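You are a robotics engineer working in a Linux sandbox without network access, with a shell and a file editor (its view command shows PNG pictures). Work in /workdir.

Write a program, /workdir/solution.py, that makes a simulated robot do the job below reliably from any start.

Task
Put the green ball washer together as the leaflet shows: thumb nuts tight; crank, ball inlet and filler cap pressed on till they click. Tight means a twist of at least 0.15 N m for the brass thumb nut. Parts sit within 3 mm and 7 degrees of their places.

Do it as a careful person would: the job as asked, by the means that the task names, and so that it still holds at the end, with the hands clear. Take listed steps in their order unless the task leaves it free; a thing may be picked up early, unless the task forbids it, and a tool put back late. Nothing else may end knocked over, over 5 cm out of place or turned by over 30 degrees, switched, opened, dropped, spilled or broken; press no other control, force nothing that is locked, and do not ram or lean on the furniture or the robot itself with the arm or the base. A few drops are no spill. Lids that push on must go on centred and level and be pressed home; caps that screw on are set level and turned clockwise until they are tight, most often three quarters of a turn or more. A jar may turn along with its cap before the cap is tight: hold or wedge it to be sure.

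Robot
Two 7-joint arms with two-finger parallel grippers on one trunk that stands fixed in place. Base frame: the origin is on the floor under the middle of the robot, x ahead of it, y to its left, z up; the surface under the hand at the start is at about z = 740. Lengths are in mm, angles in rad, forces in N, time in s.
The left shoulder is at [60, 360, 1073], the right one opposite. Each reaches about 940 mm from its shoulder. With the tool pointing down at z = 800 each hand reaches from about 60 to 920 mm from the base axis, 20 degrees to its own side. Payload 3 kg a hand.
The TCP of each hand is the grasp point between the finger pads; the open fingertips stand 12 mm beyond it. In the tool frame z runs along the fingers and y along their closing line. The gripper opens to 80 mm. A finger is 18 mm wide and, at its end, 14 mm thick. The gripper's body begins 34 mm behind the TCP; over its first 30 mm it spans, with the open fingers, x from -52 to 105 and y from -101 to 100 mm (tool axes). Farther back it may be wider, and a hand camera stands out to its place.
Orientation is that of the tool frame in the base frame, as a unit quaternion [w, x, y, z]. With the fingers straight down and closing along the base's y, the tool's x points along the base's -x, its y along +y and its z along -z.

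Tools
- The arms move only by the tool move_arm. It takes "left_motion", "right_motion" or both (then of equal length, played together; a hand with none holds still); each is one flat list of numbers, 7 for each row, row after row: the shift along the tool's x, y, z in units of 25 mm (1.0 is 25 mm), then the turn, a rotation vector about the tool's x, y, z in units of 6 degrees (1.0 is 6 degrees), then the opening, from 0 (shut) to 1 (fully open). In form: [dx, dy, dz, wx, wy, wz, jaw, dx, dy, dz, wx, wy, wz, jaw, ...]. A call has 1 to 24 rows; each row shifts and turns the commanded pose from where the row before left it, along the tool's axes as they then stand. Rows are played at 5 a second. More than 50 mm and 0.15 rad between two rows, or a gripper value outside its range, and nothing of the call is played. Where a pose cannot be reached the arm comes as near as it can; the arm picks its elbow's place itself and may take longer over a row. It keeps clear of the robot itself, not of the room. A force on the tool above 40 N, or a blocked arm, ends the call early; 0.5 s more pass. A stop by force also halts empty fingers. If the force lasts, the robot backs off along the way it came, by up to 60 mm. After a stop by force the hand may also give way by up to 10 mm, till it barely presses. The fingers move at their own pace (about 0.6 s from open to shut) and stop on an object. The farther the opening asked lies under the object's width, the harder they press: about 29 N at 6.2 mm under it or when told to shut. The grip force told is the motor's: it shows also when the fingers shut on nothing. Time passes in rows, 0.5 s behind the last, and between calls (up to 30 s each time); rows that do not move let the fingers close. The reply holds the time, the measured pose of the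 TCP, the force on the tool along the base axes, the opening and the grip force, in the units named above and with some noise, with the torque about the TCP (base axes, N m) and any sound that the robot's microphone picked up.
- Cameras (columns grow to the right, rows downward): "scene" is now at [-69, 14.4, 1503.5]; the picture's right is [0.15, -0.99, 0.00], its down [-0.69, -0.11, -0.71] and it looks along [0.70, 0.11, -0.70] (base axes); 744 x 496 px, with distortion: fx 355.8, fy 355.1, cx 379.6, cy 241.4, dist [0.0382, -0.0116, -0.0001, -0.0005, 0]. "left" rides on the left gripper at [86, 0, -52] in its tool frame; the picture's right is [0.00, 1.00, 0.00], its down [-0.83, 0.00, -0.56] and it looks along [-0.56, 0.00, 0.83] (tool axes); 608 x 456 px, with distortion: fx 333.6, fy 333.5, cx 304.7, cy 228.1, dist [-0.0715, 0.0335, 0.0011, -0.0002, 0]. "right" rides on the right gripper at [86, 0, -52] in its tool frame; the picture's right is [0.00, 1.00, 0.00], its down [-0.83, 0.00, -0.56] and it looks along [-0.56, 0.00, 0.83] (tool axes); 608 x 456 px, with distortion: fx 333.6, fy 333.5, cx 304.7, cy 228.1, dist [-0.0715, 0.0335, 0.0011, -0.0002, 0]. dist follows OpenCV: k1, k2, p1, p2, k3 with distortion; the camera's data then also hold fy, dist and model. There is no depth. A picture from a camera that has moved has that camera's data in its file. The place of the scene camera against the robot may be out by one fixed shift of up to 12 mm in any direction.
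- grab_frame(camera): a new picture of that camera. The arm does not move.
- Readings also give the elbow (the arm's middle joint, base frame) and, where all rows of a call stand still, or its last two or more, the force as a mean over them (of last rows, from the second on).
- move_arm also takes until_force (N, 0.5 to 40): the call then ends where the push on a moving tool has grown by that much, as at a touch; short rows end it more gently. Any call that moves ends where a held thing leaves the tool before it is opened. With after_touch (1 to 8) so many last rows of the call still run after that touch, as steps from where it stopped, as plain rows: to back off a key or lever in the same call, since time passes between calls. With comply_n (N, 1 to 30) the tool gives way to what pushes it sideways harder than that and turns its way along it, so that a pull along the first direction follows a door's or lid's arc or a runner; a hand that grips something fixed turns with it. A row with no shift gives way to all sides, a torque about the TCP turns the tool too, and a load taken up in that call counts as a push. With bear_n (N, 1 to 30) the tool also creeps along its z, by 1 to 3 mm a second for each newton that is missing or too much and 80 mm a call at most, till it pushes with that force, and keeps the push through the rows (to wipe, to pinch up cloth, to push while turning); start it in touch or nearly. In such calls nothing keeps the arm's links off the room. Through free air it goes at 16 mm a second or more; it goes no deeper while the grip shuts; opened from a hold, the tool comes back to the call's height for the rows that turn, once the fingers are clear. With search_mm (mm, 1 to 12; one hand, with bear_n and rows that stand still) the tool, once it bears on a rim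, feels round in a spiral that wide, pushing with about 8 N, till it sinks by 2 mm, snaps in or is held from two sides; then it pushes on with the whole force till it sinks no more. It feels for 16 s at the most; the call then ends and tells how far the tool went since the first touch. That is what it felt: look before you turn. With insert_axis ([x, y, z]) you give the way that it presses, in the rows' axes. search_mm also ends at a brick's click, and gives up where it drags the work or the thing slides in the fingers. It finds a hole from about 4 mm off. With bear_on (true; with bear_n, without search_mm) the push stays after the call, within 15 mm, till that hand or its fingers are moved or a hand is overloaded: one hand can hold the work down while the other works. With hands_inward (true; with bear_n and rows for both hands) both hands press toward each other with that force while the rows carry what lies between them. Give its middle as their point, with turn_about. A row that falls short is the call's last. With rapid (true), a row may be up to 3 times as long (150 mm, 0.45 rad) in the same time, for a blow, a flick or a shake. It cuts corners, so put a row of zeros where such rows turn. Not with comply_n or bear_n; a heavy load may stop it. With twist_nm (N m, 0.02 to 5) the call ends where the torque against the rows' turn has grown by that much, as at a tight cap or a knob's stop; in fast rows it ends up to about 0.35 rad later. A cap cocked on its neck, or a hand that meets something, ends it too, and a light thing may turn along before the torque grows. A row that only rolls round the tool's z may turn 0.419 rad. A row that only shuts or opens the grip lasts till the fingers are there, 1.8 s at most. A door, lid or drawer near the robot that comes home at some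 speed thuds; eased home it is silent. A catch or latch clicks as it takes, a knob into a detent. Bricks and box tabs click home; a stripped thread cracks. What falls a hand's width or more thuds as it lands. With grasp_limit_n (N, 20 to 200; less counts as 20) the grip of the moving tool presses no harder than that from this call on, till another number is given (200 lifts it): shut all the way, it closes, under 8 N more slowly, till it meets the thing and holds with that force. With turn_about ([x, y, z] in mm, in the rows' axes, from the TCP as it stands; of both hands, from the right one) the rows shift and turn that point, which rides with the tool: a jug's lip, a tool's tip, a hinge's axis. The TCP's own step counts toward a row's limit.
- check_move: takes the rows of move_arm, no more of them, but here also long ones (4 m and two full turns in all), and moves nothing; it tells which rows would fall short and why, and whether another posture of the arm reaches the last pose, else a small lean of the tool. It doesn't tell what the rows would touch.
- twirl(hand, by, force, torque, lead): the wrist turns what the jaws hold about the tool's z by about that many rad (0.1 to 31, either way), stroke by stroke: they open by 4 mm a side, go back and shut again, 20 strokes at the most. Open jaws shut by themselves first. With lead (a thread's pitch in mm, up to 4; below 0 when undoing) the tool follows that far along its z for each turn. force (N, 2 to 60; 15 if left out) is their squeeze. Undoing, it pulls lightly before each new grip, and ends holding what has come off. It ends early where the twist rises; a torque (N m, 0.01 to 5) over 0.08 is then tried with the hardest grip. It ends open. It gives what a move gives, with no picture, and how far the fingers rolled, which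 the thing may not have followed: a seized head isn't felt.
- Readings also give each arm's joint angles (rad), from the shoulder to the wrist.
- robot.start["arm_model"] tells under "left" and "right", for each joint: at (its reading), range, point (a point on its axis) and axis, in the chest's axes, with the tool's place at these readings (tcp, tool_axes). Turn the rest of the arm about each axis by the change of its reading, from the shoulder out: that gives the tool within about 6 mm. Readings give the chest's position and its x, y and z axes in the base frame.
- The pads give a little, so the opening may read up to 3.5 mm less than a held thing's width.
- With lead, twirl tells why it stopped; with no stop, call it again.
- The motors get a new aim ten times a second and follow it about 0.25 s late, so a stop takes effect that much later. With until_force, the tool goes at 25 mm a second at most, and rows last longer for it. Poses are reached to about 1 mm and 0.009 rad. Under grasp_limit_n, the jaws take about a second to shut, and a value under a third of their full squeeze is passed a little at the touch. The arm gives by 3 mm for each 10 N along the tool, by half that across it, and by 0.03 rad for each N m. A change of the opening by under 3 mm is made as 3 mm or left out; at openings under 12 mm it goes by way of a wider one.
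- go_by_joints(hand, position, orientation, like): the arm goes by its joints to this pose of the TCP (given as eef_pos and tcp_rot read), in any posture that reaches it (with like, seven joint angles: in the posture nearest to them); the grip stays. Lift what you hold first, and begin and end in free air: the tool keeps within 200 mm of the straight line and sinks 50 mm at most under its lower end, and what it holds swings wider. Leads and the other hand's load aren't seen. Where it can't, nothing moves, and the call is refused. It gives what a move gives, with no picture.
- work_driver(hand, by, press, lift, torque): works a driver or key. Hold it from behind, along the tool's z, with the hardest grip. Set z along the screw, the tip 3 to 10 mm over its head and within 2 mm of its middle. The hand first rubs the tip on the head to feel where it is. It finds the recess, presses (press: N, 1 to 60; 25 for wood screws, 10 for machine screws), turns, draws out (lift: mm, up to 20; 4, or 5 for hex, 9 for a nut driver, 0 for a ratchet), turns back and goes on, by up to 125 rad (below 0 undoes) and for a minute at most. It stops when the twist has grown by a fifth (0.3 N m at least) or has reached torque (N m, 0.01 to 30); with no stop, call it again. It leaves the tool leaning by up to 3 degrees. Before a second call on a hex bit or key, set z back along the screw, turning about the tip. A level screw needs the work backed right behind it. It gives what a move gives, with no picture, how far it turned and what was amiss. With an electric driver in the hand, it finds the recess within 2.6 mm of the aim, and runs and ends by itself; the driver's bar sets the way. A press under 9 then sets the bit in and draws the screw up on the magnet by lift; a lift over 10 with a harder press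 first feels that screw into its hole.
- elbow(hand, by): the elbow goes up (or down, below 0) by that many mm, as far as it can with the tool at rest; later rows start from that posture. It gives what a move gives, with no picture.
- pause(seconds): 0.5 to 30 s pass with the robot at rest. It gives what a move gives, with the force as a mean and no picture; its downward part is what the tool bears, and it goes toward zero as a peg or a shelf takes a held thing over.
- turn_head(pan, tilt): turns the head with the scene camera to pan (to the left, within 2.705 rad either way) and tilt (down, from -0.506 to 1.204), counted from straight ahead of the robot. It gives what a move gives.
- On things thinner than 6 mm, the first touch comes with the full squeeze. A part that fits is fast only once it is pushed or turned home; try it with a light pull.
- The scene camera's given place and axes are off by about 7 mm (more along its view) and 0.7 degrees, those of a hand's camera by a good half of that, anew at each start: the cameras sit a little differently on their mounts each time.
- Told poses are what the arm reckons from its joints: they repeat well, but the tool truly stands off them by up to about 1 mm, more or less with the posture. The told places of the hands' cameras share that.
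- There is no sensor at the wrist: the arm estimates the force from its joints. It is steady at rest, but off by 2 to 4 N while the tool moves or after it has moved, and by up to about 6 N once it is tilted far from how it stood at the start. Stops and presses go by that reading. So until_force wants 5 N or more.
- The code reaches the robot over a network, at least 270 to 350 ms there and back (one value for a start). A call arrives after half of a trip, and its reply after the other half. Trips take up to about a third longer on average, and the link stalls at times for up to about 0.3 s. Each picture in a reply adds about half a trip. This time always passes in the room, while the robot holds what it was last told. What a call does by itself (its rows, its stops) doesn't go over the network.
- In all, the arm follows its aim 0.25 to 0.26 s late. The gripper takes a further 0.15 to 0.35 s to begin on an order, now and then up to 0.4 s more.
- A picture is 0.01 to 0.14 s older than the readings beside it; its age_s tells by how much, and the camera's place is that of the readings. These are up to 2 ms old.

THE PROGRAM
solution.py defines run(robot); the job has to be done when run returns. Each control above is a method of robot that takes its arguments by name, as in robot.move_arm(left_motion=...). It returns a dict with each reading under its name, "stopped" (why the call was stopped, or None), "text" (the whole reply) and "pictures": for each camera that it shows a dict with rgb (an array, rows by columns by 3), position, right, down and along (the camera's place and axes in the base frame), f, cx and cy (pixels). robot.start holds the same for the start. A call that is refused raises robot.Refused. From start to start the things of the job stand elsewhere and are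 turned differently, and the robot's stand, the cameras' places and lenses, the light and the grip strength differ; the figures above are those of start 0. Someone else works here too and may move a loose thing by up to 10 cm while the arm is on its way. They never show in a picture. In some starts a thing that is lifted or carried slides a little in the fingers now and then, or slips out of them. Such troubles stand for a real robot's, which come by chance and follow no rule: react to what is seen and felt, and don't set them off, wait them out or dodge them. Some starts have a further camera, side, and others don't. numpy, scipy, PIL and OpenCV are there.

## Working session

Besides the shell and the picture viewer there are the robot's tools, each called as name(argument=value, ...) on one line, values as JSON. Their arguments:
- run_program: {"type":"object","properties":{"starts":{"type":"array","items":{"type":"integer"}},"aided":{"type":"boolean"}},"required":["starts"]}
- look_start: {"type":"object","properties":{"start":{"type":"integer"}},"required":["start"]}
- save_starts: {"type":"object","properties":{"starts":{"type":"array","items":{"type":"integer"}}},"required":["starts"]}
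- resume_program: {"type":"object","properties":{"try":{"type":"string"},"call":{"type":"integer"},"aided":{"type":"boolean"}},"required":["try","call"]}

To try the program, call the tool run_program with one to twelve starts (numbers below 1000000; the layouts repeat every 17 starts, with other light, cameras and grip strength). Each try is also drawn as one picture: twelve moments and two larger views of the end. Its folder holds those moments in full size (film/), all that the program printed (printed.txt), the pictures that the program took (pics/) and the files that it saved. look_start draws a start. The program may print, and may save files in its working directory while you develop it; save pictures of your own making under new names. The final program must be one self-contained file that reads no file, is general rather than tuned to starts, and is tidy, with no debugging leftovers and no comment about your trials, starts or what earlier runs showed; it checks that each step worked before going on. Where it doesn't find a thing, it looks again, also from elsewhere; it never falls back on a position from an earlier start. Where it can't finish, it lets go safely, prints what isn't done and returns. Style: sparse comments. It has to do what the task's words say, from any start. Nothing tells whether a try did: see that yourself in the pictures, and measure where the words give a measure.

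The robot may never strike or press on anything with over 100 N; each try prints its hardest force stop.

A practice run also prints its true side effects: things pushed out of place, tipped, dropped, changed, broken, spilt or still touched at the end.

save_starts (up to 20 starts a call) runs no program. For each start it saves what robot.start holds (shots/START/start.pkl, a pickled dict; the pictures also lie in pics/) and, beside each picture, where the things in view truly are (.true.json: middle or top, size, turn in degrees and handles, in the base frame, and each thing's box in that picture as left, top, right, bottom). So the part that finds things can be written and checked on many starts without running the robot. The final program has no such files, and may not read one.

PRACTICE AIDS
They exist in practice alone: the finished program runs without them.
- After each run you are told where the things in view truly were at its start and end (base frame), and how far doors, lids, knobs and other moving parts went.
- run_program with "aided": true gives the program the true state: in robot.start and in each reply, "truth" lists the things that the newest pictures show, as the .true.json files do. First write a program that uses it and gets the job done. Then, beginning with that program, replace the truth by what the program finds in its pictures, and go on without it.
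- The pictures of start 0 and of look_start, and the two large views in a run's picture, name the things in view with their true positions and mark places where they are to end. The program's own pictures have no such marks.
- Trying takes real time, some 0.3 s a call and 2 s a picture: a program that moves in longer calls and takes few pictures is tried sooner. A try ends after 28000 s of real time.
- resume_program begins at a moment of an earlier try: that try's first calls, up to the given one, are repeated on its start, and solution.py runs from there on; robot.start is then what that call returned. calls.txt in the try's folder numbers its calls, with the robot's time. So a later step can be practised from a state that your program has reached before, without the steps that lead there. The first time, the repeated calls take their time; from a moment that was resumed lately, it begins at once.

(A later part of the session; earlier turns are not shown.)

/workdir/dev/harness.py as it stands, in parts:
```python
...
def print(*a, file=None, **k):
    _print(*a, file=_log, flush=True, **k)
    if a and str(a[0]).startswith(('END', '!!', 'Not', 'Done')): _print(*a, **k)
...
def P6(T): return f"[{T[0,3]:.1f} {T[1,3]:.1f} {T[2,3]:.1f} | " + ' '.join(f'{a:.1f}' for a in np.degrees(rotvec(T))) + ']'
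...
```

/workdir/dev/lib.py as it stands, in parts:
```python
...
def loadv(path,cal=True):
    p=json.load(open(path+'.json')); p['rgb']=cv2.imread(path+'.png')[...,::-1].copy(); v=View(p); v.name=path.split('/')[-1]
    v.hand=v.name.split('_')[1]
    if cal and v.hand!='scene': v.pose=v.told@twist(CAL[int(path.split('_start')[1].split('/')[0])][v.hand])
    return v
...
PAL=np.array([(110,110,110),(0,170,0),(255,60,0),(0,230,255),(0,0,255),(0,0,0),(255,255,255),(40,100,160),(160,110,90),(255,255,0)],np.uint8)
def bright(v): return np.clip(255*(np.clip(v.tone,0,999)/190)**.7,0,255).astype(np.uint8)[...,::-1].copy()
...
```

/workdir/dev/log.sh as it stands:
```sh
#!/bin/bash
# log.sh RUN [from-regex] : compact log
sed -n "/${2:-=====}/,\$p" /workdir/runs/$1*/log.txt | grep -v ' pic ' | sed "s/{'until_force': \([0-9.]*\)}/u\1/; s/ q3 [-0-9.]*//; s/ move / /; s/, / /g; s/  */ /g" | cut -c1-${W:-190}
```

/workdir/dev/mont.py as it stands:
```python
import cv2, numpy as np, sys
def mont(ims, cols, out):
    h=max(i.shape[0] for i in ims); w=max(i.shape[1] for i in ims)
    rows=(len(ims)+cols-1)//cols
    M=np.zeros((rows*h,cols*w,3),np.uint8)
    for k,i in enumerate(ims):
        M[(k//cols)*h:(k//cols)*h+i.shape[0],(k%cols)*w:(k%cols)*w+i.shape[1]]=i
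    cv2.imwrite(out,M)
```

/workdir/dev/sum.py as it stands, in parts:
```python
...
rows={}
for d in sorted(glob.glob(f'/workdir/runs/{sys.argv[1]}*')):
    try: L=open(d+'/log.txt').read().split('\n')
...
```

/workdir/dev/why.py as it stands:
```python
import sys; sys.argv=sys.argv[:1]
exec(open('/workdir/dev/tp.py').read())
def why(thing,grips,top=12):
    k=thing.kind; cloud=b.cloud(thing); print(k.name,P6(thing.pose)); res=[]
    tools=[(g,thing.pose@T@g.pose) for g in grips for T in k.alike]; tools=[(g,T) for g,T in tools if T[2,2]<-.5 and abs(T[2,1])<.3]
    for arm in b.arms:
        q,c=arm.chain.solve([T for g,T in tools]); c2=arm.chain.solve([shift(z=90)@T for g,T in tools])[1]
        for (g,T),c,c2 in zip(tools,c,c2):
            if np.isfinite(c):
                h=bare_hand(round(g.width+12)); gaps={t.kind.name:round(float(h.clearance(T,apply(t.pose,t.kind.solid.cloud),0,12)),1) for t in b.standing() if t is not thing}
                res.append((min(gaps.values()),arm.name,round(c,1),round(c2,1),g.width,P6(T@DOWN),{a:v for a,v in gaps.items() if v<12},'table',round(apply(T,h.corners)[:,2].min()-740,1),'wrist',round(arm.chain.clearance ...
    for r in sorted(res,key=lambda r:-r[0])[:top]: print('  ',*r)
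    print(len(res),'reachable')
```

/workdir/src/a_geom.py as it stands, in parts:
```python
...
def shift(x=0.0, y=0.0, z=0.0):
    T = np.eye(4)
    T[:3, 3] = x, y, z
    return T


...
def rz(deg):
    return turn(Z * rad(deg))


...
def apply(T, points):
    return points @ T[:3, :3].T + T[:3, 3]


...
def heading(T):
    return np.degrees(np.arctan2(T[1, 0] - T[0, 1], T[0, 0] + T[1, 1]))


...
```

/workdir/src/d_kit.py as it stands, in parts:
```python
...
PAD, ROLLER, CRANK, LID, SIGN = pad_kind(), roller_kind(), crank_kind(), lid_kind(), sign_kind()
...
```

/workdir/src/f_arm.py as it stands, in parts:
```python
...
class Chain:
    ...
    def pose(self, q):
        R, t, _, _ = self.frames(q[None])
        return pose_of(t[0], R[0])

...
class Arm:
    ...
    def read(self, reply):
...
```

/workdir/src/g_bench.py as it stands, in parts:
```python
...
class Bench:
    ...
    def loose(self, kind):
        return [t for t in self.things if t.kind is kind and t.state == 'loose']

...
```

```bash
cd /workdir; grep -h -E "^CAL|joint" runs/031_start1*/log.txt | cut -c1-200 | awk 'NR%3==0 || NR%3==2' | head -60; W=190 dev/log.sh 031_start124 '#1 ' | sed -n '1,48p'
```

```text
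     joint [ 1.51 -1.39  2.84 -0.21 -0.02  0.01 -5.25 -8.43  0.75  0.01] [0.84 0.8  0.82 0.85 0.82 0.98 0.98 0.98 0.98 0.95]
CAL right [1.5 -1.4 2.8 | -0.2 -0.0 0.0] [ 0.1   0.31 -0.07] tub [720.4 50.3 740.8 | 0.0 0.0 0.0] leaflet [921.2 101.2 740.8 | 0.0 0.0 2.0]
     joint [ 4.61  1.   -6.13 -0.05 -0.02  0.19 -0.26 -0.57 -0.13  0.03] [0.82 0.8  0.76 0.84 0.8  0.97 0.97 0.97 0.97 0.97]
CAL left [4.6 1.0 -6.1 | -0.0 -0.0 0.2] [0.87 0.33 0.09] tub [720.2 49.8 740.6 | 0.0 0.0 0.0] leaflet [922.5 100.7 740.6 | 0.0 0.0 1.0]
     joint [ 0.94  0.87 -4.74  0.02  0.46  0.15 -8.23  4.84  0.61  0.03] [0.88 0.85 0.81 0.85 0.82 0.97 0.97 0.97 0.97 0.95]
CAL right [0.9 0.9 -4.7 | 0.0 0.5 0.1] [ 0.37  0.3  -0.02] tub [719.8 49.5 740.6 | 0.0 0.0 0.0] leaflet [914.5 161.0 740.6 | 0.0 0.0 -5.5]
     joint [ 2.16 -1.89 -3.07 -0.61  0.24 -0.25  0.24  0.56 -0.1   0.13] [0.87 0.83 0.81 0.87 0.83 0.97 0.95 0.97 0.97 0.96]
CAL left [2.2 -1.9 -3.1 | -0.6 0.2 -0.3] [ 0.31 -0.84  0.04] tub [720.1 50.0 740.5 | 0.0 0.0 0.2] leaflet [915.5 169.6 740.5 | 0.0 0.0 -5.5]
     joint [-3.31  1.07 -6.88 -0.29  0.07 -0.12 -4.83 -8.46  0.73  0.15] [0.88 0.78 0.82 0.86 0.81 0.97 0.97 0.97 0.96 0.97]
CAL right [-3.3 1.1 -6.9 | -0.3 0.1 -0.1] [-0.38  0.24  0.18] tub [719.9 50.0 740.7 | 0.0 0.0 0.1] leaflet [949.3 6.3 740.7 | 0.0 0.0 4.5]
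     joint [-2.92 -2.49 -0.96 -0.21  0.27 -0.36  0.92  0.03 -0.12 -0.04] [0.86 0.85 0.81 0.87 0.82 0.98 0.98 0.98 0.98 0.98]
CAL left [-2.9 -2.5 -1.0 | -0.2 0.3 -0.4] [ 0.88  0.97 -0.03] tub [720.9 50.1 740.6 | 0.0 0.0 0.1] leaflet [950.2 6.3 740.6 | 0.0 0.0 4.5]
     joint [ 0.99  0.28  0.83 -0.54 -0.05 -0.03 16.68  0.64  1.25  0.07] [0.8  0.8  0.8  0.84 0.82 0.94 0.93 0.98 0.98 0.94]
CAL right [1.0 0.3 0.8 | -0.5 -0.0 -0.0] [ 0.15 -0.04  0.01] tub [720.3 50.1 741.3 | 0.0 0.0 0.1] leaflet [929.6 -93.4 741.3 | 0.0 0.0 11.5]
     joint [ 0.68  1.36  3.27  0.09  0.26  0.12 -0.02  0.12 -0.63 -0.11] [0.79 0.81 0.77 0.83 0.8  0.98 0.92 0.98 0.96 0.98]
CAL left [0.7 1.4 3.3 | 0.1 0.3 0.1] [-1.26 -0.26  0.06] tub [720.2 50.2 740.6 | 0.0 0.0 -0.0] leaflet [926.6 -93.9 740.6 | 0.0 0.0 11.0]
     joint [ -1.51   0.9    1.37  -0.25   0.01  -0.15 -14.28  -0.61   1.7   -0.14] [0.88 0.77 0.84 0.88 0.84 0.98 0.92 0.94 0.98 0.98]
CAL right [-1.5 0.9 1.4 | -0.2 0.0 -0.2] [ 0.16  0.29 -0.05] tub [719.9 51.1 741.7 | 0.0 0.0 -0.1] leaflet [919.3 132.5 741.7 | 0.0 0.0 1.0]
     joint [-4.78 -1.81  1.65  0.16  0.19 -0.3   0.46 -0.99 -1.3   0.24] [0.82 0.8  0.75 0.88 0.83 0.92 0.96 0.98 0.98 0.96]
CAL left [-4.8 -1.8 1.6 | 0.2 0.2 -0.3] [ 1.12  0.2  -0.3 ] tub [720.3 50.1 740.4 | 0.0 0.0 0.1] leaflet [919.7 133.5 740.4 | 0.0 0.0 1.0]
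     joint [ -2.19   0.2   -5.76   0.01  -0.66  -0.06 -26.55   2.88   0.12  -0.04] [0.8  0.79 0.68 0.79 0.69 0.97 0.93 0.95 0.85 0.97]
CAL right [-2.2 0.2 -5.8 | 0.0 -0.7 -0.1] [ 0.29 -0.22  0.02] tub [720.1 49.7 740.1 | 0.0 0.0 -0.0] leaflet [921.1 -26.2 740.1 | 0.0 0.0 3.0]
     joint [-0.46  2.81  0.22  0.16  0.44 -0.3  -0.42 -0.55  0.48  0.08] [0.77 0.8  0.64 0.82 0.85 0.98 0.98 0.98 0.98 0.94]
CAL left [-0.5 2.8 0.2 | 0.2 0.4 -0.3] [ 0.99 -0.56 -0.01] tub [719.7 49.1 740.6 | 0.0 0.0 0.0] leaflet [919.1 -26.8 740.6 | 0.0 0.0 2.5]
     joint [ 2.56  1.01  3.65 -0.1  -0.14 -0.32 -9.62  8.65  0.59  0.07] [0.85 0.8  0.8  0.85 0.79 0.98 0.98 0.98 0.93 0.97]
CAL right [2.6 1.0 3.6 | -0.1 -0.1 -0.3] [-0.    0.33  0.05] tub [719.6 50.3 740.6 | 0.0 0.0 0.1] leaflet [934.0 18.3 740.6 | 0.0 0.0 -12.0]
     joint [ 1.3   2.69 -8.26  0.44  0.07  0.05  0.04  0.71  0.35  0.29] [0.77 0.78 0.76 0.84 0.83 0.97 0.97 0.96 0.97 0.94]
CAL left [1.3 2.7 -8.3 | 0.4 0.1 0.1] [1.16 0.06 0.02] tub [719.6 51.0 740.9 | 0.0 0.0 0.4] leaflet [934.4 20.9 740.9 | 0.0 0.0 -11.5]
     joint [ -7.78  -1.39  -0.48   0.14   0.3    0.36 -19.66  -6.72   0.26   0.15] [0.85 0.8  0.87 0.87 0.82 0.98 0.96 0.98 0.96 0.93]
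CAL right [-7.8 -1.4 -0.5 | 0.1 0.3 0.4] [0.24 0.09 0.04] tub [719.7 49.6 740.3 | 0.0 0.0 0.2] leaflet [900.2 114.8 740.3 | 0.0 0.0 12.0]
     joint [ 0.76 -1.47 -2.48 -0.14  0.17  0.02  0.1  -0.38  0.5  -0.19] [0.85 0.81 0.79 0.86 0.84 0.98 0.98 0.98 0.98 0.98]
CAL left [0.8 -1.5 -2.5 | -0.1 0.2 0.0] [ 0.51 -1.18  0.14] tub [719.8 49.2 740.8 | 0.0 0.0 -0.0] leaflet [900.3 114.4 740.8 | 0.0 0.0 12.0]
     joint [  3.67  -0.29  -0.99  -0.     0.12   0.35 -37.77  17.18  -4.19  -0.25] [0.26 0.78 0.41 0.84 0.84 0.18 0.16 0.16 0.16 0.18]
CAL right [3.7 -0.3 -1.0 | -0.0 0.1 0.4] [ 0.1  -0.07 -0.25] tub [719.7 49.6 735.8 | 0.0 0.0 -0.2] leaflet [956.5 -63.3 735.8 | 0.0 0.0 8.0]
     joint [-4.68 -0.64  9.95 -0.21  0.5  -0.4   0.57  0.1   4.98  0.56] [0.83 0.78 0.81 0.83 0.81 0.85 0.86 0.84]
CAL left [-4.7 -0.6 9.9 | -0.2 0.5 -0.4] [ 0.14 -0.96 -0.01] tub [720.3 49.7 740.8 | 0.0 0.0 0.3] leaflet [955.0 -59.4 740.8 | 0.0 0.0 5.5]
     joint [ -0.94  -0.87   1.38  -0.08   0.02   0.02 -12.78   5.71   0.82   0.09] [0.9  0.84 0.84 0.88 0.83 0.98 0.92 0.98 0.98 0.98]
CAL right [-0.9 -0.9 1.4 | -0.1 0.0 0.0] [-0.08 -0.14 -0.02] tub [720.6 50.3 740.8 | 0.0 0.0 0.1] leaflet [961.0 -67.8 740.8 | 0.0 0.0 -4.0]
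     joint [ 0.75 -0.78 -8.17  0.07 -0.09 -0.03  0.61  0.36 -0.99 -0.24] [0.89 0.81 0.79 0.87 0.82 0.93 0.94 0.94 0.97 0.96]
CAL left [0.8 -0.8 -8.2 | 0.1 -0.1 -0.0] [-0.27  0.64  0.11] tub [721.2 50.7 739.8 | 0.0 0.0 -0.2] leaflet [961.7 -67.5 739.8 | 0.0 0.0 -4.5]
     joint [  0.54  -2.78   3.83   0.27  -0.5    0.25 -13.7    0.11   2.42  -0.55] [0.86 0.57 0.86 0.8  0.33 0.35 0.35 0.37]
CAL right [0.5 -2.8 3.8 | 0.3 -0.5 0.2] [ 0.26  0.16 -0.28] tub [719.4 149.8 742.4 | 0.0 0.0 -0.5] leaflet [926.9 -0.9 742.4 | 0.0 0.0 9.5]
     joint [-1.52  1.27 -3.65  0.56 -0.01  0.16  0.99  0.33 -1.45  0.59] [0.78 0.8  0.77 0.86 0.84 0.94 0.98 0.96 0.98 0.98]
CAL left [-1.5 1.3 -3.7 | 0.6 -0.0 0.2] [ 0.9  -0.88 -0.04] tub [720.3 150.1 741.0 | 0.0 0.0 0.0] leaflet [929.0 1.7 741.0 | 0.0 0.0 10.0]
     joint [ 0.15 -0.22 -3.04 -0.03 -0.23 -0.19 -0.49 -8.2   0.33  0.01] [0.84 0.8  0.8  0.83 0.81 0.92 0.93 0.96 0.98 0.95]
CAL right [0.2 -0.2 -3.0 | -0.0 -0.2 -0.2] [0.27 0.04 0.06] tub [720.0 49.7 740.3 | 0.0 0.0 0.0] leaflet [878.5 -50.3 740.3 | 0.0 0.0 -1.0]
     joint [-1.57  1.47 -1.86  0.17  0.12 -0.56 -0.21 -0.2   0.59 -0.1 ] [0.83 0.81 0.81 0.85 0.83 0.98 0.98 0.98 0.98 0.95]
CAL left [-1.6 1.5 -1.9 | 0.2 0.1 -0.6] [ 0.08 -0.6   0.01] tub [719.8 49.5 740.9 | 0.0 0.0 -0.1] leaflet [879.7 -52.5 740.9 | 0.0 0.0 -0.5]
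 #1 3s l n13 [429.8 470.2 1019.7] F[-0.9 0.7 1.6] o79.9 g0.0 
 #2 8s r n19 [429.6 -469.3 1020.1] F[2.2 1.7 0.3] o79.9 g0.1 
 #4 16s r n19 [683.8 33.7 1018.8] F[2.3 -0.2 1.7] o79.9 g0.0 
 fit tub [-0.9 0.0 0.1 | 0.5 -0.2 2.4] share 0.31 like 0.82
 fit tub [-0.3 0.1 2.4 | -0.7 -0.5 2.9] share 0.42 like 0.88
 fit tub [-1.6 0.5 0.4 | 1.0 1.3 0.8] share 0.30 like 0.84
 #6 20s r n12 [758.9 25.3 942.4] F[1.5 -1.3 1.2] o79.9 g0.2 
 fit tub [1.2 0.7 -0.7 | 1.4 0.0 -0.3] share 0.27 like 0.90
 fit tub [4.0 1.0 -0.2 | 1.2 -2.0 -1.8] share 0.46 like 0.94
 fit tub [2.1 0.8 -5.9 | 1.3 0.7 0.2] share 0.25 like 0.90
 #8 26s r n24 [763.3 -24.5 941.1] F[2.0 0.0 -0.1] o79.9 g0.0 
 #9 27s r n2 [763.8 -28.6 940.4] F[2.5 0.2 2.1] o79.9 g0.0 
 fit tub [1.5 -5.5 -0.1 | -2.1 -0.9 -0.5] share 0.40 like 0.93
 fit tub [2.6 -7.4 1.3 | 0.2 -0.3 0.0] share 0.80 like 0.94
 fit tub [0.6 -3.9 3.7 | -1.6 0.1 -0.2] share 0.23 like 0.87
 #11 32s r n13 [740.6 36.3 960.6] F[2.0 -1.3 1.1] o79.9 g0.1 
 fit tub [0.7 1.1 -0.0 | 1.4 0.2 -0.4] share 0.30 like 0.90
 fit tub [1.0 1.4 -6.3 | 0.1 0.4 -1.3] share 0.50 like 0.95
 fit tub [0.6 1.4 -2.6 | 1.7 0.5 -0.5] share 0.29 like 0.88
 #13 38s r n24 [697.0 33.4 931.0] F[3.3 0.4 -0.2] o79.9 g0.0 
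 #14 40s r n4 [691.6 32.2 927.0] F[1.7 -0.1 1.0] o79.9 g0.1 
 fit tub [-1.1 -0.1 1.2 | 0.8 -0.1 1.4] share 0.27 like 0.83
 fit tub [0.7 -0.9 0.5 | -1.3 -1.2 -0.3] share 0.23 like 0.85
 fit tub [-3.1 -0.8 1.6 | -1.2 0.0 0.0] share 0.23 like 0.78
 #16 43s r n9 [707.5 -19.0 977.9] F[2.0 -1.3 1.0] o79.9 g0.1 
 fit tub [-1.0 4.2 -4.7 | -0.1 -0.3 3.0] share 0.84 like 0.91
 fit tub [-1.0 1.7 2.1 | 2.5 -0.3 2.9] share 0.44 like 0.94
 fit tub [-1.0 4.3 -10.7 | -0.1 -0.3 3.0] share 0.84 like 0.91
 #18 47s r n12 [696.3 67.8 977.8] F[3.8 -0.4 -0.3] o79.9 g0.1 
 fit tub [0.5 -1.9 -3.9 | -0.2 -0.8 1.5] share 0.45 like 0.92
 fit tub [0.7 -2.2 -7.3 | 0.3 -1.0 1.6] share 0.52 like 0.95
 fit tub [0.5 -1.2 -2.2 | -0.8 -1.0 0.7] share 0.31 like 0.86
 joint [ 5.13 -1.35 0.14 -0.01 -0.2 0.56 -37.78 17.32 -5.95 -0.56] [0.22 0.78 0.34 0.83 0.83]
 joint [ 3.67 -0.29 -0.99 -0. 0.12 0.35 -37.77 17.18 -4.19 -0.25] [0.26 0.78 0.41 0.84 0.84 0.18 0.16 0.16 0.16 0.18]
CAL right [3.7 -0.3 -1.0 | -0.0 0.1 0.4] [ 0.1 -0.07 -0.25] tub [719.7 49.6 735.8 | 0.0 0.0 -0.2] leaflet [956.5 -63.3 735.8 | 0.0 0.0 8.0]
 #20 52s r n11 [608.1 -206.0 933.6] F[2.5 -0.5 -0.6] o79.9 g0.1 
 spot roller [ 847.2 -128.6 767.8] up [0 0 1] yaw -27 0.62+0.57 vis 1.00 range 399 next [0 0 1] 0.57+0.50
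 spot crank [620.2 -72.5 745.8] up [1 0 0] yaw -16 0.73+0.71 vis 1.00 range 299 
 spot thumb nut [ 538.5 -126.2 741.8] up [0 0 1] yaw 0 0.74+0.97 vis 1.00 range 269 
 spot thumb nut [ 647.8 -170.2 741.8] up [0 0 1] yaw -0 0.72+0.93 vis 1.00 range 285 
 spot thumb nut [ 645.6 -330. 741.8] up [0 0 1] yaw 0 0.74+0.89 vis 1.00 range 310 
 spot thumb nut [ 582.6 -214.9 741.8] up [0 0 1] yaw 0 0.71+0.91 vis 1.00 range 263 
 spot upper bearing [ 784.1 -236.3 751.3] up [0 0 1] yaw 158 0.80+0.92 vis 1.00 range 356 
 spot upper bearing [ 745.7 -333. 751.3] up [0 0 1] yaw 6 0.68+0.55 vis 0.90 range 353 next [0 0 1] 0.48+0.41
 spot lower bearing [ 700. -182.3 743.8] up [0 0 1] yaw -3 0.59+0.90 vis 1.00 range 307 
 spot lower bearing [ 970.1 -198. 743.8] up [0 0 1] yaw 93 0.45+0.82 vis 0.03 range 508 
 spot lower bearing [725.1 -82.8 743.8] up [0 0 1] yaw 7 0.56+0.60 vis 1.00 range 343 
 observe 3.4s +roller +crank +thumb nut +thumb nut +thumb nut +thumb nut +upper bearing +upper bearing +lower bearing +lower bearing 
```

```bash
cd /workdir; export OMP_NUM_THREADS=1 OPENBLAS_NUM_THREADS=1; W=170 dev/log.sh 031_start119 '===== near brush' | sed -n '1,22p'; cat dev/mc.py; cat dev/truth.py
```

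```text
===== near brush pad
PLAN near brush pad 0.4s cost 19.6 left w50 tool [906.9 281.9 801.8 | 37.3 12.4 -139.0] -> [638.8 50.2 840.3 | 0.0 30.0 -0.2]
 #57 128s l n12 [907.8 281.6 845.9] F[-1.0 2.2 -1.8] o61.9 g0.0 
 spot brush pad [902.4 278.2 770.6] up [0 0 1] yaw 35 0.76+0.78 vis 1.00 range 169 
 observe 0.3s +brush pad 
 #59 130s l n1 [908.4 281.9 845.7] F[-1.1 1.5 -1.7] o61.9 g0.1 
 #60 133s l n9 [908.6 282.4 801.1] F[-0.8 1.8 -1.1] o61.9 g0.1 u10 
 #61 135s l n1 [908.6 281.4 801.2] F[-0.6 1.5 -0.1] o49.0 g34.7 
 fit brush pad [-0.3 -0.3 -0.0 | 0.0 0.3 0.1] share 0.64 like 0.99
 #63 138s l n10 [908.5 282.1 871.0] F[-0.8 1.7 -3.2] o49.0 g34.8 
 fit brush pad [-0.1 -0.1 -0.0 | 0.1 0.1 0.1] share 0.69 like 0.98
 #65 142s l n24 [815.3 202.3 930.2] F[-0.9 0.7 -1.0] o0.0 g26.6 heard: thud stopped in row 15 (left hand): the held thing left the tool; the commanded pose is now the mea
Trouble: the brush pad slipped out of the fingers.
 #66 144s l n5 [815.4 202.5 960.9] F[-0.9 -0.4 -2.0] o0.0 g25.5 
 #67 148s l n15 [780.6 186.6 922.8] F[-1.0 -0.8 -0.2] o79.6 g0.0 
 spot brush pad [906.6 146.3 749.6] up [-1 0 0] yaw 168 0.94+0.76 vis 1.00 range 313 next [1 0 0] 0.78+0.68
 observe 0.4s +brush pad 
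Trouble: there is no way to bring the brush pad to its seat.
Trouble: there is no way to bring the brush pad to its seat.
Trouble: there is no way to bring the brush pad to its seat.
Trouble: there is no way to bring the brush pad to its seat.
Trouble: there is no way to bring the brush pad to its seat.
"""mc.py mode n seed: planning under noise / moved / dropped parts"""
exec(open('/workdir/dev/tp.py').read().split("if __name__")[0])
mode,n,seed=sys.argv[1],int(sys.argv[2]),int(sys.argv[3])
def free(b,t,pose,gap):
    m=apply(pose,t.kind.solid.middle)
    return b.on_table(m,0) and cKDTree(b.cloud(t,t.rest)[:,:2]).query(apply(pose,t.kind.solid.cloud)[:,:2])[0].min()>gap
def case(k):
    rng=np.random.default_rng(k); st=k%17; j=world(st); b=j.bench
    dz=rng.normal(0,.8); b.level+=dz
    for t in b.things:
        N=shift(*t.middle)@shift(*rng.normal(0,1,2),dz)@rz(rng.normal(0,1.5 if t.state=='loose' else .3))@shift(*-t.middle)
        t.pose=N@t.pose
        if t.rest: t.rest.pose=N@t.rest.pose
    i=rng.integers(0,len(j.seats))
    if len(sys.argv)>4: i=rng.choice(eval(sys.argv[4]))
    for seat in j.seats[:i]:
        t=min(b.loose(seat.kind),key=lambda t:t.middle[0]+rng.normal(0,40))
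        if t.rest: b.things.append(t.rest); t.rest=None
        t.pose,t.state=b.tub.pose@seat.pose,'seated'
    seat=j.seats[i]; L=b.loose(seat.kind); t=L[rng.integers(len(L))]
    b.things=[u for u in b.things if u not in L or u is t or seat.kind is NUT and rng.random()<.5]
    if mode!='noise':
        if mode=='drop' and t.rest: b.things.append(t.rest); t.rest=None
        for _ in range(300):
            if mode=='move':
                a=rng.uniform(0,6.28); N=shift(*rng.uniform(60,100)*np.array([np.cos(a),np.sin(a)])); pose=N@t.pose
            else:
                stands=[s for s in t.kind.stands if s.rest is None]; s=stands[rng.integers(len(stands))].pose
                f=rng.random(); p=(t.middle*(1-f)+f*(b.tub.pose@seat.pose)[:3,3])[:2]+rng.normal(0,22,2)
                pose=shift(*p,b.level)@rz(rng.uniform(0,360))@shift(*-apply(s,t.kind.solid.middle)[:2])@s
            if free(b,t,pose,15 if mode=='move' else 3): break
        t.pose=pose
        if t.rest: t.rest.pose=N@t.rest.pose
    seat.thing=t
    return j,seat,t
if __name__=='__main__':
  bad=0
  for k in range(seed,seed+n):
    j,seat,t=case(k); b=j.bench; out=[]; t0=time.time()
    near=min((cKDTree(apply(u.pose,u.kind.solid.cloud)[:,:2]).query(apply(t.pose,t.kind.solid.cloud)[:,:2])[0].min(),u.kind.name) for u in b.standing() if u is not t and u is not t.rest)
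    desc=f"{k} L{k%17} {t.kind.name} {t.middle[:2].round()} up {np.round(t.pose[2,:3]).astype(int)} yaw {heading(t.pose):.0f} near {near[1]} {near[0]:.0f}"
    carry_out(b,seat,out); fail='NONE' in out[-1] or 'LOOP' in out[-1]; bad+=fail
    print('BAD' if fail else 'ok ',desc,f'{time.time()-t0:.0f}s',' '.join(out),flush=True)
  print('failed',bad,'of',n)
NAMES={'blue brush pad':PAD,'white lower bearing':LOWER,'black upper bearing':UPPER,'cream brush roller':ROLLER,'green washer lid':LID,'white flag sign':SIGN,'red-handled crank':CRANK,'brass thumb nut':NUT,'yellow ball inlet':INLET,'blue filler cap':CAP}
def truth_of(st):
    out={}
    for f in glob.glob(f'/workdir/shots/{st}/pics/*.true.json'):
        for t in json.load(open(f))['things']:
            if t['name'] in NAMES: out[tuple(t['centre'])]=(NAMES[t['name']],np.array(t['centre']),t['yaw']+(0 if NAMES[t['name']] in (ROLLER,CRANK) else 90))
    return list(out.values())
def fingers(v,o=80.1):
    M=np.eye(4); M[:3,:3]=np.array([[0,1,0],[-.827,0,-.562],[-.562,0,.827]]).T; M[:3,3]=86.3,0,-51.6
    C=inv(M@inv(v.told)@v.pose)
    return [('hand',FINGER,C@F@shift(y=o/2)) for F in (np.eye(4),rz(180))]
```

```bash
cd /workdir; export OMP_NUM_THREADS=1 OPENBLAS_NUM_THREADS=1; cat > dev/st.py <<'E'
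"""load(run,tag): job from a checkpoint"""
import sys; _a=sys.argv; sys.argv=sys.argv[:1]
exec(open('/workdir/dev/why.py').read()); sys.argv=_a
import io
KINDS={k.name:k for k in list(globals().values()) if isinstance(k,Kind)}
def load(run,tag):
    f=glob.glob(f'/workdir/runs/{run}*/state_*_{tag}.pkl')[0]
    class U(pickle.Unpickler):
        def persistent_load(s,i): return None if i=='robot' else KINDS[i[1:]] if i[0]=='K' else globals()[i[1:]]
    return U(open(f,'rb')).load()[1]
E
cat > /tmp/t1.py <<'E'
exec(open('/workdir/dev/st.py').read())
j=load('031_start119','s0'); b=j.bench
t=b.loose(PAD)[0]; st=[s for s in PAD.stands if s.pose[2,0]<-.5][0].pose
for yaw in range(0,360,2):
    P=shift(906.6,146.3,b.level)@rz(yaw)@shift(*-apply(st,PAD.solid.middle)[:2])@st
    if abs(heading(P)-168)<1.1: t.pose=P
print(t.middle,P6(t.pose),P6(b.leaflet.pose))
why(t,[*PAD.grips,*PAD.spare,*PAD.skewed])
E
python3 /tmp/t1.py
```

```text
[906.6  146.3  749.62] [936 140 743|-121 13 121] [927 -94 741|0 0 11]
brush pad [936 140 743|-121 13 121]
   0.0 left 14.4 inf 50 [876 153 743|-71 8 153] {'tub': 0.0, 'leaflet': 5.3, 'brush pad': 0.0} table -12.4 wrist -31
   0.0 left 6.2 5.2 50 [876 153 743|-5 -50 -11] {'tub': 0.0, 'leaflet': 5.3, 'lid': 6.3, 'brush pad': 0.0} table -42.8 wrist -31
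   0.0 left 6.5 2.6 50 [893 149 757|-48 5 161] {'tub': 0.0, 'leaflet': 0.0, 'brush pad': 0.0} table 1.8 wrist -14
   0.0 left 4.2 0.2 50 [893 149 757|-3 -33 -12] {'tub': 0.0, 'leaflet': 0.0, 'brush pad': 0.0} table 1.8 wrist -14
   0.0 left 6.9 2.7 50 [892 149 757|-60 6 157] {'tub': 0.0, 'leaflet': 0.0, 'brush pad': 0.0} table 1.8 wrist -33
   0.0 left 4.8 0.5 50 [892 149 757|-4 -42 -11] {'tub': 0.0, 'leaflet': 0.0, 'brush pad': 0.0} table -13.2 wrist -33
   0.0 left 11.6 11.4 50 [892 149 756|-81 8 149] {'tub': 0.0, 'leaflet': 0.0, 'brush pad': 0.0} table -4.2 wrist -21
   0.0 left 9.1 8.8 50 [892 149 756|-6 -57 -11] {'tub': 0.0, 'leaflet': 0.0, 'brush pad': 0.0} table -42.1 wrist -21
   0.0 left 14.1 11.7 50.0 [896 149 750|-82 9 148] {'tub': 0.0, 'leaflet': 0.0, 'brush pad': 0.0} table -12.0 wrist -25
   0.0 left 10.8 3.2 50.0 [896 149 750|-69 7 154] {'tub': 0.0, 'leaflet': 0.0, 'brush pad': 0.0} table -5.5 wrist -37
   0.0 left 17.1 8.6 49.33156749486349 [895 147 748|8 -59 -18] {'tub': 0.0, 'leaflet': 0.0, 'brush pad': 0.0} table -54.5 wrist -45
   0.0 left 10.6 3.3 49.33156749486349 [895 147 748|9 -49 -18] {'tub': 0.0, 'leaflet': 0.0, 'brush pad': 0.0} table -36.1 wrist -24
33 reachable
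```

```bash
cd /workdir; for f in runs/02[3-9]*/log.txt runs/03*/log.txt; do head -3000 $f | grep -B1 "slipped out" | grep -v "^--" | paste - - | sed "s|^|${f:5:12} |; s/F\[[^]]*\]//; s/q3 [-0-9.]*//; s/the held thing left the tool; the commanded pose is now the measured one//; s/Trouble: the//; s/slipped out of the fingers.//; s/(.* hand)://; s/  */ /g" | cut -c1-150; done | awk '!(/start127/ && /64[34]\.[0-9], -1/) && !(/start122/)' | head -50; W=170 dev/log.sh 031_start115 '===== left lower' | sed -n '1,40p'
```

```text
024_start3/l #162 354s move r n14 [717.1, -253.8, 885.6] o0.0 g29.7 heard: thud stopped in row 5 	TROUBLE the upper bearing slipped out of the fingers
024_start7/l #65 137s move l n24 [845.8, 370.5, 931.5] o22.5 g0.0 heard: thud stopped in row 8 	TROUBLE the brush pad slipped out of the fingers
027_start107 #153 350s move r n11 [744.7, -332.4, 864.4] o0.0 g22.9 stopped in row 11 	 upper bearing 
027_start107 #183 405s move r n17 [780.4, -218.6, 900.4] o0.0 g22.6 heard: thud stopped in row 6 	 upper bearing 
027_start110 #63 160s move l n9 [662.5, 67.9, 913.7] o31.3 g0.0 stopped in row 5 	 brush pad 
027_start112 #154 379s move r n16 [721.7, -8.6, 886.0] o0.0 g29.5 heard: thud stopped in row 16 	 upper bearing 
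031_start115 #120 287s move r n14 [721.4, 102.0, 884.2] o0.0 g30.7 heard: thud stopped in row 14 	 lower bearing 
031_start118 #156 325s move r n18 [700.3, -274.8, 900.4] o0.0 g29.6 heard: thud stopped in row 5 	 upper bearing 
031_start118 #615 1410s move l n10 [661.7, 112.6, 930.0] o0.0 g29.0 stopped in row 10 	 thumb nut 
031_start118 #625 1430s move l n10 [636.2, -3.2, 915.4] o0.0 g27.7 stopped in row 8 	 thumb nut 
031_start119 #65 142s move l n24 [815.3, 202.3, 930.2] o0.0 g26.6 heard: thud stopped in row 15 	 brush pad 
031_start120 #449 1017s move l n20 [631.4, -156.2, 901.2] o0.0 g27.8 heard: thud stopped in row 10 	 thumb nut 
031_start121 #211 454s move l n15 [679.1, -102.9, 885.2] o0.0 g21.5 heard: thud stopped in row 8 	 upper bearing 
031_start121 #270 592s move l n12 [648.1, 237.0, 854.3] o32.7 g0.1 stopped in row 11 	 lid 
031_start121 #280 609s move l n12 [654.2, 238.8, 831.1] o60.1 g0.1 stopped in row 9 	 lid 
031_start125 #505 1183s move l n18 [604.7, 251.1, 914.5] o0.0 g25.8 heard: thud stopped in row 11 	 ball inlet 
031_start127 #289 625s move l n12 [547.8, -145.0, 803.2] o0.0 g25.9 stopped in row 7 	 thumb nut 
031_start127 #348 776s move l n20 [677.5, -101.6, 900.5] o0.0 g26.6 heard: thud stopped in row 12 	 thumb nut 
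031_start127 #373 840s move l n10 [642.7, -12.4, 888.9] o0.0 g26.5 stopped in row 6 	 thumb nut 
031_start127 #385 872s move l n10 [641.8, -11.0, 890.3] o0.0 g26.7 stopped in row 6 	 thumb nut 
031_start127 #397 904s move l n10 [641.8, -10.6, 888.8] o0.0 g26.1 stopped in row 6 	 thumb nut 
031_start127 #409 935s move l n10 [642.2, -10.7, 890.2] o0.0 g26.4 stopped in row 6 	 thumb nut 
031_start127 #421 966s move l n10 [641.4, -10.7, 889.2] o0.0 g26.9 stopped in row 6 	 thumb nut 
031_start127 #445 1030s move l n10 [642.5, -10.9, 890.9] o0.0 g26.3 stopped in row 6 	 thumb nut 
031_start127 #457 1061s move l n10 [642.7, -12.2, 889.0] o0.0 g26.1 stopped in row 6 	 thumb nut 
031_start127 #469 1093s move l n10 [641.8, -11.9, 892.7] o0.0 g26.1 stopped in row 6 	 thumb nut 
031_start127 #481 1125s move l n10 [642.3, -11.1, 891.3] o0.0 g25.9 stopped in row 6 	 thumb nut 
===== left lower bearing
PLAN left lower bearing 0.9s cost 5.4 right w13.8 tool [713.1 -145.9 759.1 | -0.1 -10.0 -0.8] -> [719.6 102.2 811.1 | 0.0 -10.0 0.1]
 #110 267s l n24 [433.6 460.7 1017.1] F[-0.2 1.1 0.3] o19.5 g0.1 
 #111 268s l n1 [429.3 469.3 1020.3] F[-0.6 0.9 -0.3] o19.5 g0.1 
 #112 272s r n16 [713.4 -145.4 840.6] F[0.2 -0.4 -0.1] o25.5 g0.1 
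 spot upper bearing [ 708.9 -205.6 756.1] up [0 0 1] yaw 155 0.85+0.88 vis 1.00 range 160 
 observe 0.2s roll0.4 bear1.2 +upper bearing 
 #114 274s r n1 [712.3 -146.2 841.0] F[1.0 -0.4 0.6] o25.5 g0.1 
 #115 278s r n17 [713.4 -146.0 759.0] F[1.4 0.4 1.7] o25.5 g0.0 u10 
 #116 279s r n1 [713.3 -146.3 759.2] F[1.5 -0.7 0.7] o13.5 g39.3 
 fit lower bearing [-0.1 0.1 -0.0 | 0.0 0.2 -0.0] share 0.80 like 0.98
 #118 283s r n12 [713.2 -146.4 866.4] F[2.8 -0.1 1.5] o13.5 g40.3 
 fit lower bearing [-0.1 -0.0 -0.0 | 0.0 0.0 -0.0] share 0.73 like 0.99
 #120 287s r n14 [721.4 102.0 884.2] F[0.2 -0.1 0.4] o0.0 g30.7 heard: thud stopped in row 14 (right hand): the held thing left the tool; the commanded pose is now the me
Trouble: the lower bearing slipped out of the fingers.
 #121 289s r n5 [721.1 101.8 914.1] F[1.8 0.2 0.4] o0.0 g31.2 
 washer [ 0.25 0.42 -0.16] [0.73]
 seated 0.21 [-0.1 0.2 -1.9 | 0.1 0.0 -0.0] False
 #123 292s r n4 [698.1 101.0 909.2] F[0.5 -0.5 1.1] o0.0 g31.2 
 washer [-0.31 0.1 0.06] [0.81]
 seated 0.26 [-0.0 0.2 -0.2 | 0.1 0.0 -0.0] False
 #125 295s r n10 [709.7 83.6 909.6] F[1.1 -0.2 0.9] o0.0 g31.3 
 washer [ 0.39 -0.15 -0.13] [0.7]
 seated 0.45 [0.1 -0.1 7.3 | 0.1 -0.0 0.1] False
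 #127 301s r n23 [722.6 86.2 910.7] F[-0.9 -1.1 1.3] o0.0 g31.1 
 washer [ 0.22 -0.13 0.11] [0.76]
 seated 0.37 [-0.1 -0.1 17.5 | 0.2 -0.1 -0.0] False
Trouble: the left lower bearing is not in its seat.
 #129 308s r n24 [457.1 -419.5 1009.9] F[-0.4 -0.3 1.6] o0.0 g30.9 
 #130 309s r n3 [429.6 -470.5 1020.6] F[0.4 -1.2 2.0] o0.0 g31.1 
 #131 313s l n16 [687.3 97.3 914.8] F[-0.3 2.4 0.1] o79.6 g0.1 
 spot lower bearing [561. 178.4 747.5] up [0 1 0] yaw -87 0.49+0.54 vis 0.23 range 256 next [ 0 0 -1] 0.52+0.43
 observe 2.6s lid0.5 
 #133 319s l n12 [719.4 93.5 879.5] F[-0.2 -0.1 0.5] o79.6 g0.1 
 spot lower bearing [497.8 156.9 748.6] up [0 0 1] yaw 90 0.42+0.89 vis 0.05 range 296 next [0 1 0] 0.40+0.80
 observe 1.3s 
 #135 327s l n24 [718.4 85.3 878.7] F[-1.4 1.4 0.4] o79.6 g0.1 
 observe 0.6s 
 #137 332s l n13 [608.9 296.4 932.5] F[0.0 0.6 0.1] o79.6 g0.1 
 spot lower bearing [888.3 654.5 748.6] up [0 0 1] yaw 1 0.58+0.56 vis 0.50 range 564 next [-1 0 0] 0.48+0.59
```

```bash
cd /workdir; export OMP_NUM_THREADS=1 OPENBLAS_NUM_THREADS=1; grep -n -m3 -B3 "650.9 -118.7" runs/031_start115/log.txt | cut -c1-170; ls runs/031_start115/pics | tail -4; ls runs/031_start117/pics | tail -14; cat > /tmp/t2.py <<'E'
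exec(open('/workdir/dev/lib.py').read())
def last(run,k): return sorted(glob.glob(f'/workdir/runs/{run}/pics/*.png'),key=lambda f:int(f.split('/')[-1].split('_')[0]))[k][:-4]
ims=[]
for run,k in (('031_start115',-1),('031_start117',-2)):
    v=loadv(last(run,k),False); ims+=[bright(v)[::-1,::-1].copy(),PAL[v.colours][::-1,::-1].copy()]
mont(ims,2,'/workdir/v/a.png')
E
python3 /tmp/t2.py
```

```text
291-  #155 pic right
292-     spot lower bearing [ 650.4 -118.4  748.6] up [0 0 1] yaw 93 0.43+0.75 vis 0.01 range 294 next [0 1 0] 0.45+0.66
293-     spot lower bearing [ 650.9 -118.8  748.6] up [ 0  0 -1] yaw -73 0.43+0.86 vis 0.00 range 294 next [0 0 1] 0.42+0.82
294:     spot lower bearing [ 650.9 -118.7  748.6] up [ 0  0 -1] yaw 107 0.44+0.76 vis 0.00 range 294 next [0 1 0] 0.45+0.66
295:     spot lower bearing [ 650.9 -118.7  748.6] up [ 0  0 -1] yaw 107 0.44+0.76 vis 0.00 range 294 next [0 1 0] 0.45+0.66
296:     spot lower bearing [ 650.9 -118.7  748.6] up [ 0  0 -1] yaw 107 0.44+0.76 vis 0.00 range 294 next [0 1 0] 0.45+0.66
187_left.json
187_left.png
190_right.json
190_right.png
643_left.json
643_left.png
645_left.json
645_left.png
647_left.json
647_left.png
649_left.json
649_left.png
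651_left.json
651_left.png
653_left.json
653_left.png
655_left.json
655_left.png
```

View /workdir/v/a.png

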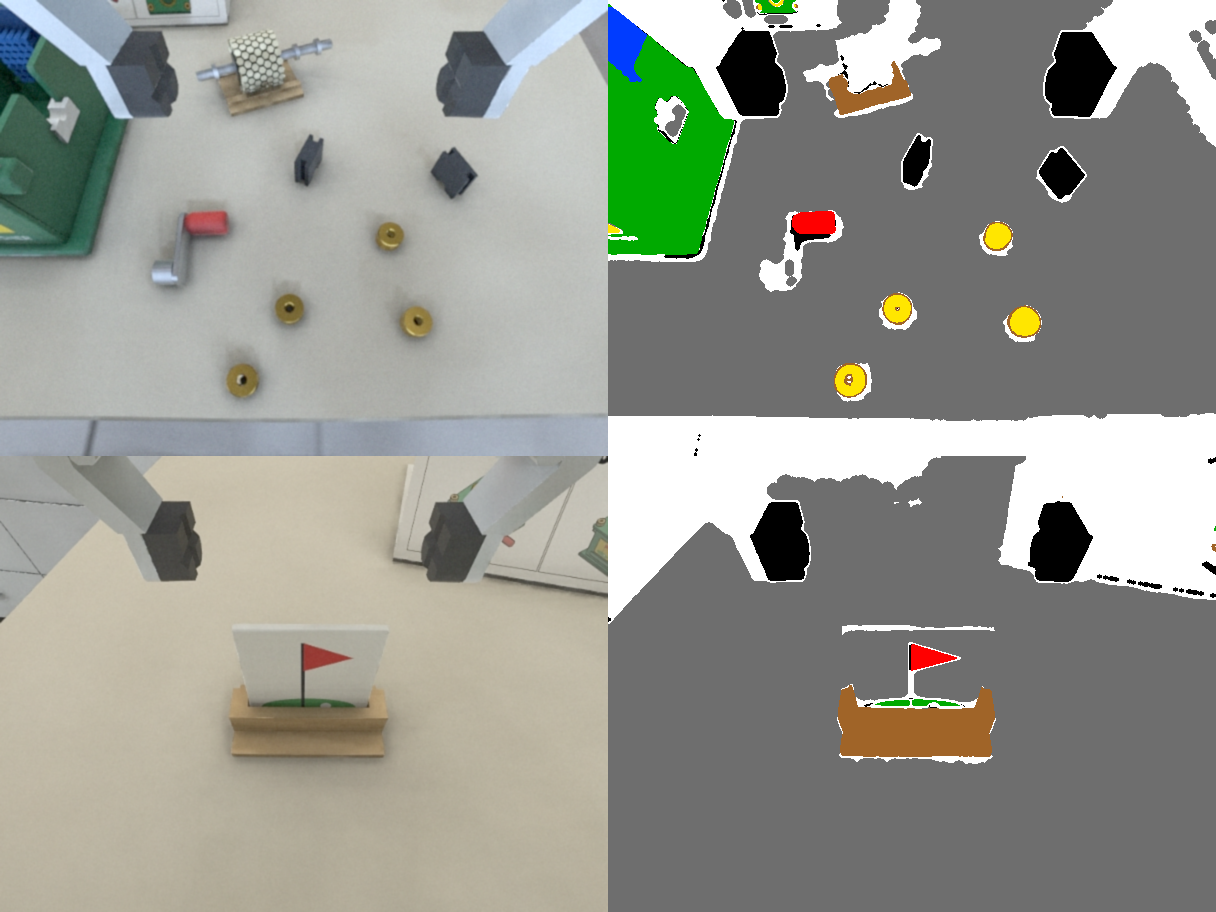

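```bash
cd /workdir; export OMP_NUM_THREADS=1 OPENBLAS_NUM_THREADS=1; cat > dev/last.py <<'E'
"""last.py RUN idx...: raw pictures by index in the pics folder (negative from the end)"""
exec(open('/workdir/dev/lib.py').read())
fs=sorted(glob.glob(glob.glob(f'/workdir/runs/{sys.argv[1]}*')[0]+'/pics/*.png'),key=lambda f:int(f.split('/')[-1].split('_')[0]))
ims=[]
for k in sys.argv[2:]:
    v=loadv(fs[int(k)][:-4],False); im=bright(v)[::-1,::-1].copy(); cv2.putText(im,v.name,(3,14),0,.5,(0,255,255),1); ims.append(cv2.resize(im,None,fx=.7,fy=.7,interpolation=cv2.INTER_AREA) if len(sys.argv)>6 else im)
mont(ims,2 if len(ims)<=4 else 3,'/workdir/v/a.png')
E
sed -n '/#120 /,$p' runs/031_start115/log.txt | grep -c " pic "; python3 dev/last.py 031_start115 -16 -15 -14 -13 -12 -11 -10 -9 -8
```

```text
16
```

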